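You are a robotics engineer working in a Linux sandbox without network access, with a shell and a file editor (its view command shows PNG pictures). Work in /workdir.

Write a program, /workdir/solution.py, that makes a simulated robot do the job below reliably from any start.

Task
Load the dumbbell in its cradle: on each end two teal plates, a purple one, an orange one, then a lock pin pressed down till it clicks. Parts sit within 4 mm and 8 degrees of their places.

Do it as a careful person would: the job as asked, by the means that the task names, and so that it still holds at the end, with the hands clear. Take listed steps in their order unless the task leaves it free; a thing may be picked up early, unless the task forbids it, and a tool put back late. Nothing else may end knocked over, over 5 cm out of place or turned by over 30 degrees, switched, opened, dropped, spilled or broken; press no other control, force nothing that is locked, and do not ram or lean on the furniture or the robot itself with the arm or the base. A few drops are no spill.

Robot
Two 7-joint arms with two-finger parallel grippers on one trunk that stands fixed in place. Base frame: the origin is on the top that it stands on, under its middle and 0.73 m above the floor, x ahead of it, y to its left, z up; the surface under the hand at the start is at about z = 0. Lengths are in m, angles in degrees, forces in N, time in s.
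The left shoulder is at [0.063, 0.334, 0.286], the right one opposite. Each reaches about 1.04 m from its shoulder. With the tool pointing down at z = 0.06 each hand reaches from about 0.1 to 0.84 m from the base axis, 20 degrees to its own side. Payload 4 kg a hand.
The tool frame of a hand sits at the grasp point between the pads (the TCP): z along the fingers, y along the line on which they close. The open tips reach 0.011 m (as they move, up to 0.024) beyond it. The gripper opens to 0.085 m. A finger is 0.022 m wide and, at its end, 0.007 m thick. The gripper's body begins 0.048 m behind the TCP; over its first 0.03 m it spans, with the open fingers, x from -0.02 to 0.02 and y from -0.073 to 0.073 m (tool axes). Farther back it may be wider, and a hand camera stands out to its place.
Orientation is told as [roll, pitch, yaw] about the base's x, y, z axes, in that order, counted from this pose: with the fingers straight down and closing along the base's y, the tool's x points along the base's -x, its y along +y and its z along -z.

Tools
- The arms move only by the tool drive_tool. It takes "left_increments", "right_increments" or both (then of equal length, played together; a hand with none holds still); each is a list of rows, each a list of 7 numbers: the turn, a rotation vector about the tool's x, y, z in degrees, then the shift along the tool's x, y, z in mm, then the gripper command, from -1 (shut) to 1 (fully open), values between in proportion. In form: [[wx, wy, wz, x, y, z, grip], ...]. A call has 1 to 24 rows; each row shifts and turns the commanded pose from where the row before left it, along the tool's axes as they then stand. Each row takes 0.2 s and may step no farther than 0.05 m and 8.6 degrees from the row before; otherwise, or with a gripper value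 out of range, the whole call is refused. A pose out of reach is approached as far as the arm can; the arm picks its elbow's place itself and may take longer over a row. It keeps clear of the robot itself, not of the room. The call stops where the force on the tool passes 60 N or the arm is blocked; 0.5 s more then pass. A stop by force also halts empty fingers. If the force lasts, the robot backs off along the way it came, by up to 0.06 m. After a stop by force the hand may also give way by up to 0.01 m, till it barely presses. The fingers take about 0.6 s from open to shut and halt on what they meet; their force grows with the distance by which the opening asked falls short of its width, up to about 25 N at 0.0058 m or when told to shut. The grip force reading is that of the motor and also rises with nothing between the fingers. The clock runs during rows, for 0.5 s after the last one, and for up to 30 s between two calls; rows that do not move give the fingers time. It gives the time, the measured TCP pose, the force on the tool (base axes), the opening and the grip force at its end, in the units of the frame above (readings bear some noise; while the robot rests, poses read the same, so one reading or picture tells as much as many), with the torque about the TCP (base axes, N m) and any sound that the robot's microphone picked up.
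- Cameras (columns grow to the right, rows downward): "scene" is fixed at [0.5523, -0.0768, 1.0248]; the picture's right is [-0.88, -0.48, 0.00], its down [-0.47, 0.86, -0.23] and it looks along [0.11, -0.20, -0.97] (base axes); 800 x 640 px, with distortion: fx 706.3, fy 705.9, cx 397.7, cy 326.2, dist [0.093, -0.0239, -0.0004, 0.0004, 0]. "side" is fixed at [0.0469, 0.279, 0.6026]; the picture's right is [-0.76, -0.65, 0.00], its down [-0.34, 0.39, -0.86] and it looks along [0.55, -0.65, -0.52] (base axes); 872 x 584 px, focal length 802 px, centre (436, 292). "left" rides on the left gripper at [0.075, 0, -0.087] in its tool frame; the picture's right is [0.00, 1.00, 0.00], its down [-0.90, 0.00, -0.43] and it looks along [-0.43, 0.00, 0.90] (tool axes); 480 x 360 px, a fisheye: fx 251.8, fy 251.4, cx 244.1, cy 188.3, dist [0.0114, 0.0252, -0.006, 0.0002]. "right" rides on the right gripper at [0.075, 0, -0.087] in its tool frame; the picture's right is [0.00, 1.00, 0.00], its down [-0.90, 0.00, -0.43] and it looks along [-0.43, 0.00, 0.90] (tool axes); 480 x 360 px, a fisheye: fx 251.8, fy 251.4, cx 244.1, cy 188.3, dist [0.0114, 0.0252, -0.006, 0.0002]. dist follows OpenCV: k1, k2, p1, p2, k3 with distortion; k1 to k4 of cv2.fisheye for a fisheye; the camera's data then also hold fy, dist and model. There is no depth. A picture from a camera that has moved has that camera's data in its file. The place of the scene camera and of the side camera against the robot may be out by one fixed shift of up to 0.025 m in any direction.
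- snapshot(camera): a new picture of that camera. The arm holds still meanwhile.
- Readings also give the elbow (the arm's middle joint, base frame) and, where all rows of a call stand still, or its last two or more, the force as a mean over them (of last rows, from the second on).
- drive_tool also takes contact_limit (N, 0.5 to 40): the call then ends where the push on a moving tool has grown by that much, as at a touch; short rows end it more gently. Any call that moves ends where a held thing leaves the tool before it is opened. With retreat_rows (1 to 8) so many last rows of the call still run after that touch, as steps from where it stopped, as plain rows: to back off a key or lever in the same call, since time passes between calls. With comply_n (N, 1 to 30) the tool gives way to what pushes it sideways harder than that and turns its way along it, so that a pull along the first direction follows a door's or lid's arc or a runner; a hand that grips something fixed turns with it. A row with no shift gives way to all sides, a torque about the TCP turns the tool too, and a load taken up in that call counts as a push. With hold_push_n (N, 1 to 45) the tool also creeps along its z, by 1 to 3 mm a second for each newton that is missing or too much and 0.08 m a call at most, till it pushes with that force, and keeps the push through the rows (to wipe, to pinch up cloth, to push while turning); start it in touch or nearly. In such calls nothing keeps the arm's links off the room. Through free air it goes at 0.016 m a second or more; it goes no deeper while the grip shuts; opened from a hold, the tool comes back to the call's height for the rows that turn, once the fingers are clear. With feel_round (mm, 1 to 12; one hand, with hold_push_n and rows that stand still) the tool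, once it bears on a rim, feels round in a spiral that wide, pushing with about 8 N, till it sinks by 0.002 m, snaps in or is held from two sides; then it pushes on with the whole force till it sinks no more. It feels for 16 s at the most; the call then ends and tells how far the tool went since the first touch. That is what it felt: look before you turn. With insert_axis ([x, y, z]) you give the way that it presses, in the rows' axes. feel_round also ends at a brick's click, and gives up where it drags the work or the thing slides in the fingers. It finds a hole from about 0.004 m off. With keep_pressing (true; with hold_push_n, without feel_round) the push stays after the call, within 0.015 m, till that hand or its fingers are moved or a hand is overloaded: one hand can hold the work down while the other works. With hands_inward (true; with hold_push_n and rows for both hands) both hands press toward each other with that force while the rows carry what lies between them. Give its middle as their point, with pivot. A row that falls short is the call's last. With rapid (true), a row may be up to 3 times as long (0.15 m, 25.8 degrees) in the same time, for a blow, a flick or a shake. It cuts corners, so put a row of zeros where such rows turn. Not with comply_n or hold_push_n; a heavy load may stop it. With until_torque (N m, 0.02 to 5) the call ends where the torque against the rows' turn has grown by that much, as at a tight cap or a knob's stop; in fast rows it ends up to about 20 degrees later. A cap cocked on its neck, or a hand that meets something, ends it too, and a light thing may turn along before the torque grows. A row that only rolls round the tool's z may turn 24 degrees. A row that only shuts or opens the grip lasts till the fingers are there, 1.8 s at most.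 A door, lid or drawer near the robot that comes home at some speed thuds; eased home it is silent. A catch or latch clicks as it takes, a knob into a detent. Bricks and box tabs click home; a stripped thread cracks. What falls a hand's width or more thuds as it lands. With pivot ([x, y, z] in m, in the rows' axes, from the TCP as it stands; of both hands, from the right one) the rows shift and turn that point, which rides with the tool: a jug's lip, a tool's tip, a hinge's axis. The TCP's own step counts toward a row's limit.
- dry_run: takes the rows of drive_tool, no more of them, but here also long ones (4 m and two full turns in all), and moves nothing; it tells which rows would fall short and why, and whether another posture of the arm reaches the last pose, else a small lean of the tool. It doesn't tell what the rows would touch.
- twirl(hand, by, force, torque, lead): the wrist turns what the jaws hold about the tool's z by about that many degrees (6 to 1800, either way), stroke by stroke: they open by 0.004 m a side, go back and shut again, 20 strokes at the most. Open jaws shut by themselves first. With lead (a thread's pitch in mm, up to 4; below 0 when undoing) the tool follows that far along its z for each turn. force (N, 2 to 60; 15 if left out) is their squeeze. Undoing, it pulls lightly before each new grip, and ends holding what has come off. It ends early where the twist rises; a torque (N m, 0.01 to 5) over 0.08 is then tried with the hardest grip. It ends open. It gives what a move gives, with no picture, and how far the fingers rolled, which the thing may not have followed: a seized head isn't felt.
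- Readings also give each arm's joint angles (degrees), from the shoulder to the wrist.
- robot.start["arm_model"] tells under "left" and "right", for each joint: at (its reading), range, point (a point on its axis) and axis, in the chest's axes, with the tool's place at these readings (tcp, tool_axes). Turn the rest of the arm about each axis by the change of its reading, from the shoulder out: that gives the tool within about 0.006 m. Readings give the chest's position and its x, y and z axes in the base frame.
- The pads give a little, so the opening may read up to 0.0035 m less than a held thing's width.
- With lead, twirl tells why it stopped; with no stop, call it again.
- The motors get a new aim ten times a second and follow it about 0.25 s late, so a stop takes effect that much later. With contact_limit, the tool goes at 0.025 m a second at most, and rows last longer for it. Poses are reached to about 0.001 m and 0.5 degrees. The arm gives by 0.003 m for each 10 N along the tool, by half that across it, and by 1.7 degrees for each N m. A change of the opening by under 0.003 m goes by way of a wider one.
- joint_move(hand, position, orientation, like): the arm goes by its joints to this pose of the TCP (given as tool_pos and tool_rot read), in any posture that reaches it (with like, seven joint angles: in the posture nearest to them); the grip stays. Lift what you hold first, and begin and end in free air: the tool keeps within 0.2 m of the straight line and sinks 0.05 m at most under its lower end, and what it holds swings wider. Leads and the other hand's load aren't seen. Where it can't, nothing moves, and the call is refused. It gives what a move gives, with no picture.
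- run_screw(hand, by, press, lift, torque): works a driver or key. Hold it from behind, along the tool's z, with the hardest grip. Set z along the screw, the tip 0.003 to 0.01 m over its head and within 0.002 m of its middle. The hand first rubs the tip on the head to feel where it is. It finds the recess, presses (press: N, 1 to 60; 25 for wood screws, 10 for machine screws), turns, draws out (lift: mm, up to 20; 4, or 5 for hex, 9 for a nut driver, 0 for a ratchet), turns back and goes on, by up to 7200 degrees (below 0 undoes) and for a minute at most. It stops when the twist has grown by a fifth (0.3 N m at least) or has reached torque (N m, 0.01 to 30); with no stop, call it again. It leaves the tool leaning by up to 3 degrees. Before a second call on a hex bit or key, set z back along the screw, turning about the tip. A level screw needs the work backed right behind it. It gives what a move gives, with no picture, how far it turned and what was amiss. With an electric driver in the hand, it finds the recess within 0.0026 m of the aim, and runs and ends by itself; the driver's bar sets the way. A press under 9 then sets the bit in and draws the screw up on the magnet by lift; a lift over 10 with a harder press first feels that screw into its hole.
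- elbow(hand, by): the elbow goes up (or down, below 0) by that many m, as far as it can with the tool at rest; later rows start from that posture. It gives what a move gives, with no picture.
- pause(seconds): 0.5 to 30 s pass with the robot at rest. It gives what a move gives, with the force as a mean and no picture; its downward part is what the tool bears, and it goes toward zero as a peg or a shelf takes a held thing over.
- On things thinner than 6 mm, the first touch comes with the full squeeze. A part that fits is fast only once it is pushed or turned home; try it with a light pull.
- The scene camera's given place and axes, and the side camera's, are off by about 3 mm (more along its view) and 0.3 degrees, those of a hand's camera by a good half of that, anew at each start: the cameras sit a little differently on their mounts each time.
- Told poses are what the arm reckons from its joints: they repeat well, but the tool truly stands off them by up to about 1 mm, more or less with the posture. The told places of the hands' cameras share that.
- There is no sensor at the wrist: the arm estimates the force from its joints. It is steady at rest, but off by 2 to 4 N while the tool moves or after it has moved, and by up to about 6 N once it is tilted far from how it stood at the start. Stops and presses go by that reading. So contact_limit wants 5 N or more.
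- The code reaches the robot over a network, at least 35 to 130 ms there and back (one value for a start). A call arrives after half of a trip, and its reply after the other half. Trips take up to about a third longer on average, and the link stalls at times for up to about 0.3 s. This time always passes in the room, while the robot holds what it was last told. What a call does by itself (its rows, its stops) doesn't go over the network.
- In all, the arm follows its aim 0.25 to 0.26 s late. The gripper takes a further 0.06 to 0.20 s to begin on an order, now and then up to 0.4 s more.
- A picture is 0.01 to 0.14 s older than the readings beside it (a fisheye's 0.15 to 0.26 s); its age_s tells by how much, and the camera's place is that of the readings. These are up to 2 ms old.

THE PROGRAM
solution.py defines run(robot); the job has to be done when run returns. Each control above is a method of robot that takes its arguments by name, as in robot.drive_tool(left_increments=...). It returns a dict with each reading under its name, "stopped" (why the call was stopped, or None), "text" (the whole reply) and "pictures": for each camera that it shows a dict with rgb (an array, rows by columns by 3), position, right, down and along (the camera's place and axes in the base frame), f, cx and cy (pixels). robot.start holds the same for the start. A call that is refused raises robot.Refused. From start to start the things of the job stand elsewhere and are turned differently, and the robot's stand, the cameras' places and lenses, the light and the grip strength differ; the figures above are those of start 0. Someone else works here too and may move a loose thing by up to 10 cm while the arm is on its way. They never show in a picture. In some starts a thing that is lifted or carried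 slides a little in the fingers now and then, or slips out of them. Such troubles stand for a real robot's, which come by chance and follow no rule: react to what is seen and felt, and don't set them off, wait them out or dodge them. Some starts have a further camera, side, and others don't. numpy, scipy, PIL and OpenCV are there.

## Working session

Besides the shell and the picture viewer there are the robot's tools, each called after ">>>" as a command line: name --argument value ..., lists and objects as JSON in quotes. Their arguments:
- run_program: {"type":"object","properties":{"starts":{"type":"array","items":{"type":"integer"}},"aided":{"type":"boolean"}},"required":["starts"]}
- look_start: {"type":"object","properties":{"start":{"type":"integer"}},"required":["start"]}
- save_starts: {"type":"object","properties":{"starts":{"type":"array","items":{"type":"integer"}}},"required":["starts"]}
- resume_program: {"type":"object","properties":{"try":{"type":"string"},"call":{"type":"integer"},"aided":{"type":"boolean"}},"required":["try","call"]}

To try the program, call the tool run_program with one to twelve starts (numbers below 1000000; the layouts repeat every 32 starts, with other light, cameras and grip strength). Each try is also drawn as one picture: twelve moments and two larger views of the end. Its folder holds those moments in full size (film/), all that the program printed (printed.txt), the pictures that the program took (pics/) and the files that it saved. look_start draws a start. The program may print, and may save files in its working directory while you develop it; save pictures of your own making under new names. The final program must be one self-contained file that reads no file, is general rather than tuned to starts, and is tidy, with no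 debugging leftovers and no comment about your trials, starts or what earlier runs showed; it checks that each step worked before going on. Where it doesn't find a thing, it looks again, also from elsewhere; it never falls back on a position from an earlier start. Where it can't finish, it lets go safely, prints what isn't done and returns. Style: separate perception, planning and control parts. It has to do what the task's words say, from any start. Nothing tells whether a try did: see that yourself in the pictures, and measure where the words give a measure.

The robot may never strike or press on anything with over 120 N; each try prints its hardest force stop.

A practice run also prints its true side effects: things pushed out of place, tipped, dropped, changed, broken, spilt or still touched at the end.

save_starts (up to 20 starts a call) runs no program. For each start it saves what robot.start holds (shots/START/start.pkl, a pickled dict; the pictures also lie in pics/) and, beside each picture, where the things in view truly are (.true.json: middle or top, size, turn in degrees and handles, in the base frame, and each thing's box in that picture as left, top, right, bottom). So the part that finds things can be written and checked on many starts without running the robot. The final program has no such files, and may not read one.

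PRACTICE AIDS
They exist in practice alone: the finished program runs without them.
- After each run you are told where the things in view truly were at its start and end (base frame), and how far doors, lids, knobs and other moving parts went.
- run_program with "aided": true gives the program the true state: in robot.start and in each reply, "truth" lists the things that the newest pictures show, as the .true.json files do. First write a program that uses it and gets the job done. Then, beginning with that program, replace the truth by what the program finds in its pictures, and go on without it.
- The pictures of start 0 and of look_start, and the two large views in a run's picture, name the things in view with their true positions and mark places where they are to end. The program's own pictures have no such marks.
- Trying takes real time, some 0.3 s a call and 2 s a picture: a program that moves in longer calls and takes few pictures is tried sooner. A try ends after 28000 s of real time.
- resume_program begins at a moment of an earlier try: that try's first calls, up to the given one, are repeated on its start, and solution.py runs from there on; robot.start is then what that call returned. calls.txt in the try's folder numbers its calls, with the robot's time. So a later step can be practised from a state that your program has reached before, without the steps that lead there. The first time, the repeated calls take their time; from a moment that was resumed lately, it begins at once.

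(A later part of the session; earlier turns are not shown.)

View /workdir/v/a.png

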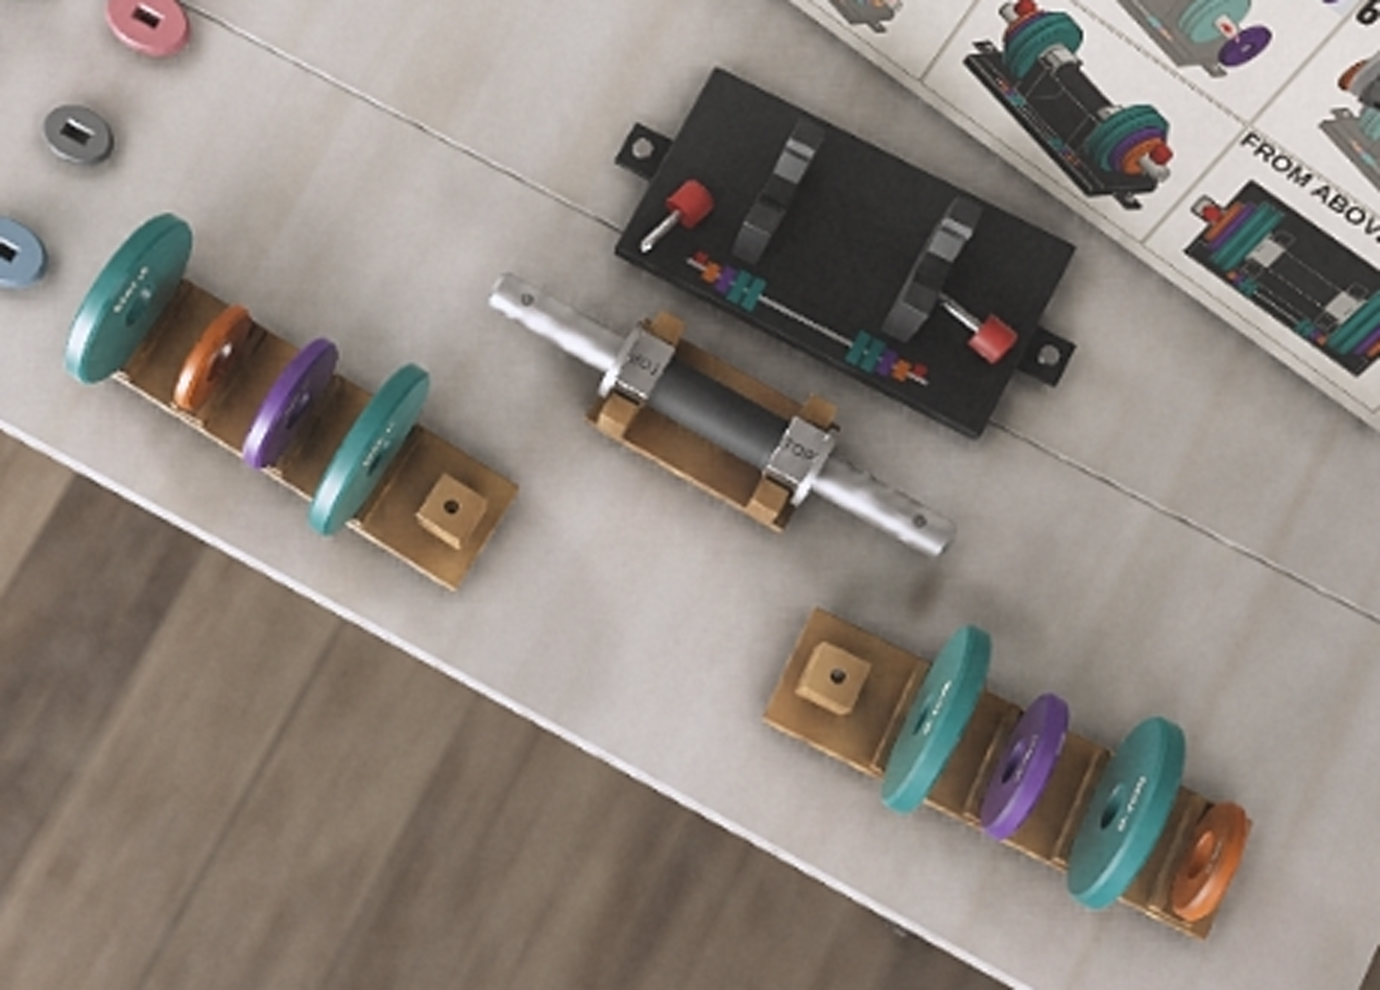

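View /workdir/v/b.png

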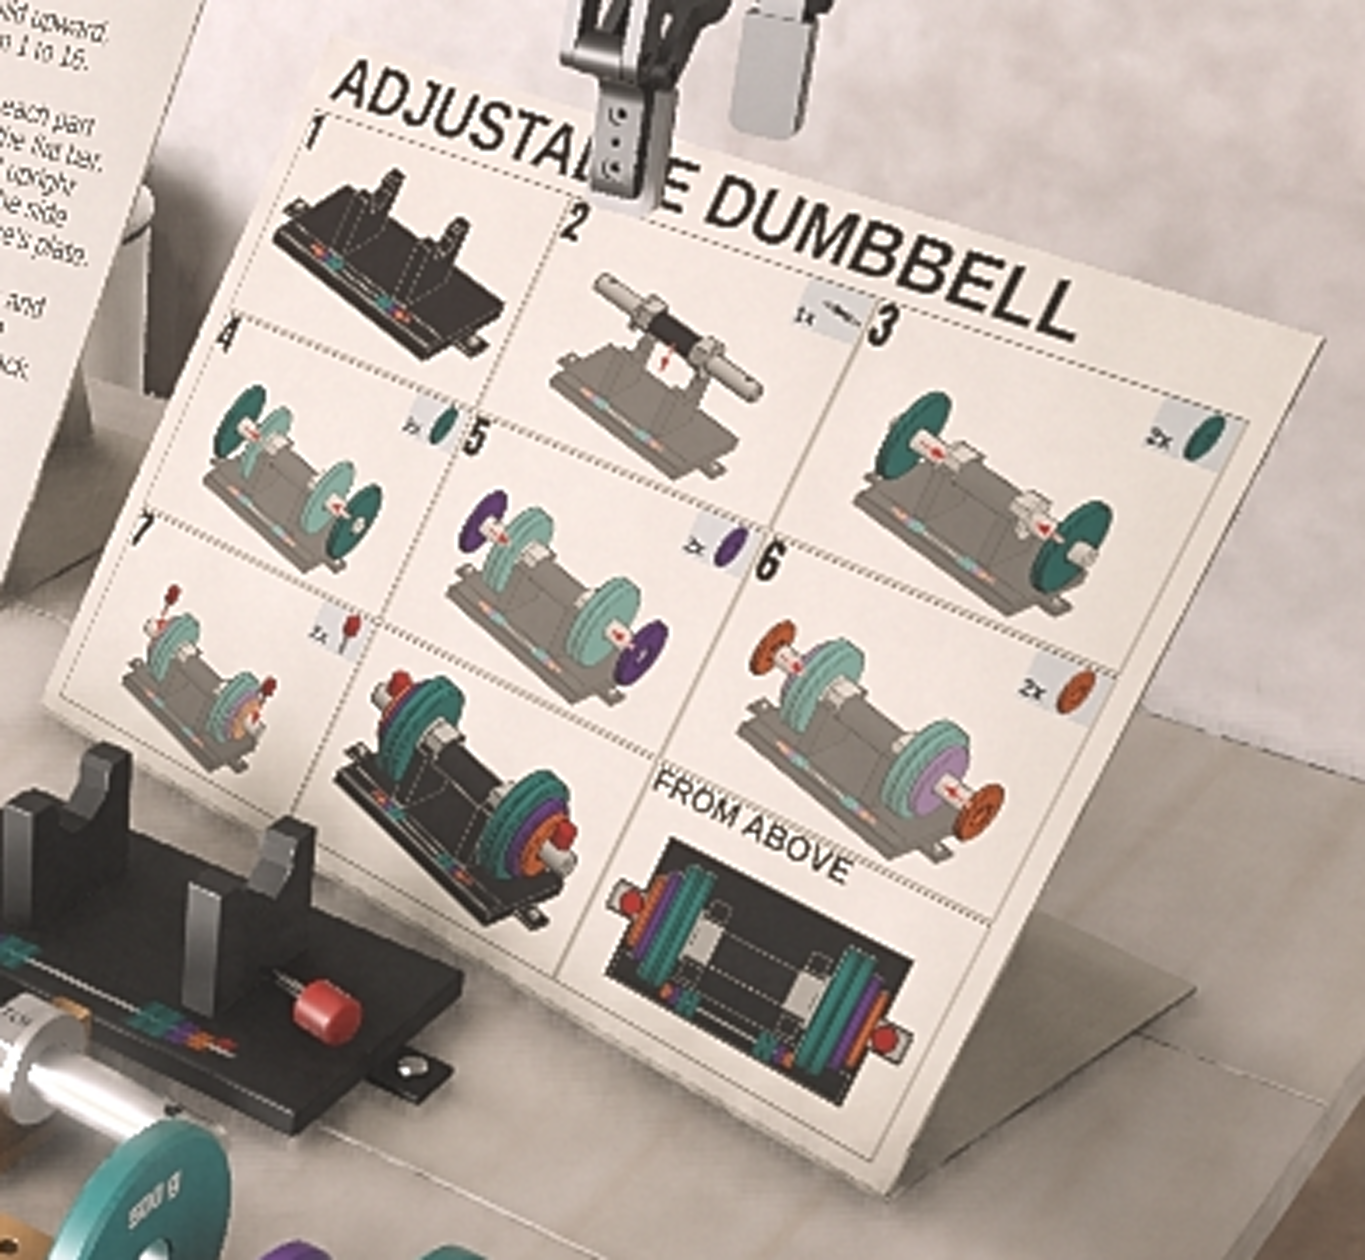

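View /workdir/v/c.png

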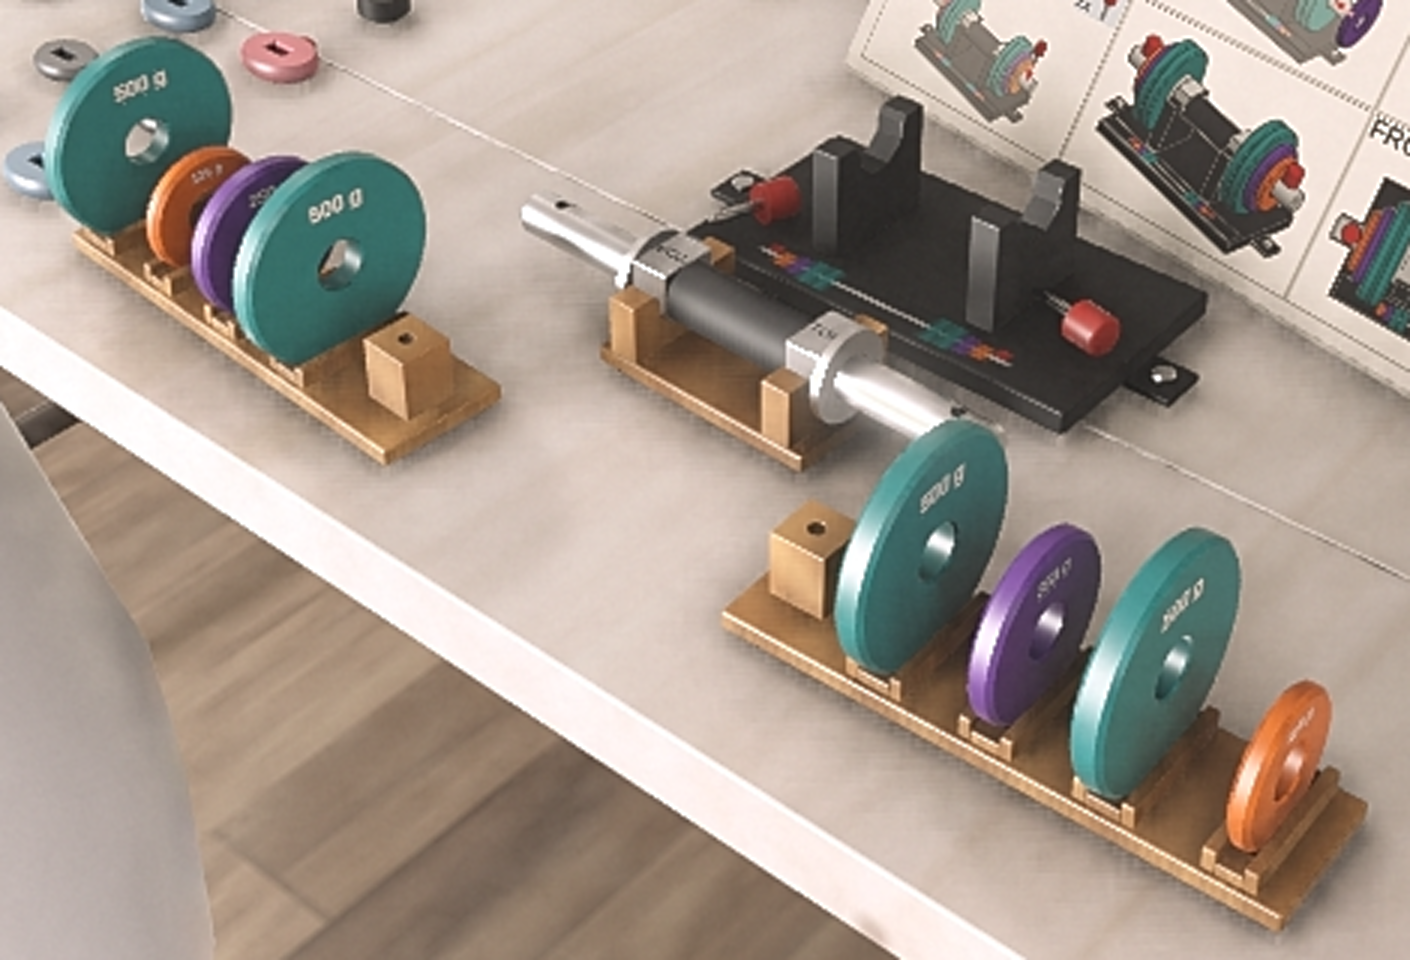

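```bash
cd /workdir; cat > cam.py <<'E'
import numpy as np,cv2,pickle,json
def load(i): return pickle.load(open(f'/workdir/shots/{i}/start.pkl','rb'))
def truth(i):
    th={}
    for c in ['scene','side','left','right']:
        try: t=json.load(open(f'/workdir/shots/{i}/pics/000_{c}.true.json'))
        except: continue
        for x in t['things']: th[(x['name'],tuple(x['centre']))]=x
    return list(th.values())
def project(p,P):
    P=np.asarray(P,float); d=P-np.asarray(p['position'])
    x=d@np.asarray(p['right']);y=d@np.asarray(p['down']);z=d@np.asarray(p['along'])
    m=p.get('model'); fy=p.get('fy',p['f'])
    if m=='fisheye':
        r=np.hypot(x,y)+1e-12; t=np.arctan2(r,z);k=p['dist']
        td=t*(1+k[0]*t**2+k[1]*t**4+k[2]*t**6+k[3]*t**8)
        a=x/r*td;b=y/r*td
    else:
        a=x/z;b=y/z
        if m=='radial':
            k1,k2,p1,p2,k3=p['dist'];r2=a*a+b*b
            g=1+k1*r2+k2*r2**2+k3*r2**3
            a,b=a*g+2*p1*a*b+p2*(r2+2*a*a),b*g+p1*(r2+2*b*b)+2*p2*a*b
    return np.stack([p['f']*a+p['cx'],fy*b+p['cy']],-1)
def ortho(p,x0,x1,y0,y1,z,res):
    xs=np.arange(x0,x1,res);ys=np.arange(y1,y0,-res)
    X,Y=np.meshgrid(xs,ys)
    uv=project(p,np.stack([X,Y,np.full_like(X,z)],-1)).astype(np.float32)
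    return cv2.remap(p['rgb'],uv[...,0],uv[...,1],cv2.INTER_CUBIC)
E
python3 -c "
from cam import *
for g in range(4):
    ims=[]
    for i in range(g*8,g*8+8):
        s=load(i); im=ortho(s['pictures']['scene'],0.15,0.95,-0.62,-0.1,0.02,0.001)[:,:,::-1].copy()
        cv2.putText(im,str(i),(10,30),0,1,(0,0,255),2); ims.append(im)
    cv2.imwrite(f'v/g{g}.png',np.vstack([np.hstack(ims[k:k+2]) for k in range(0,8,2)]))
"
```

```text
(no output)
```

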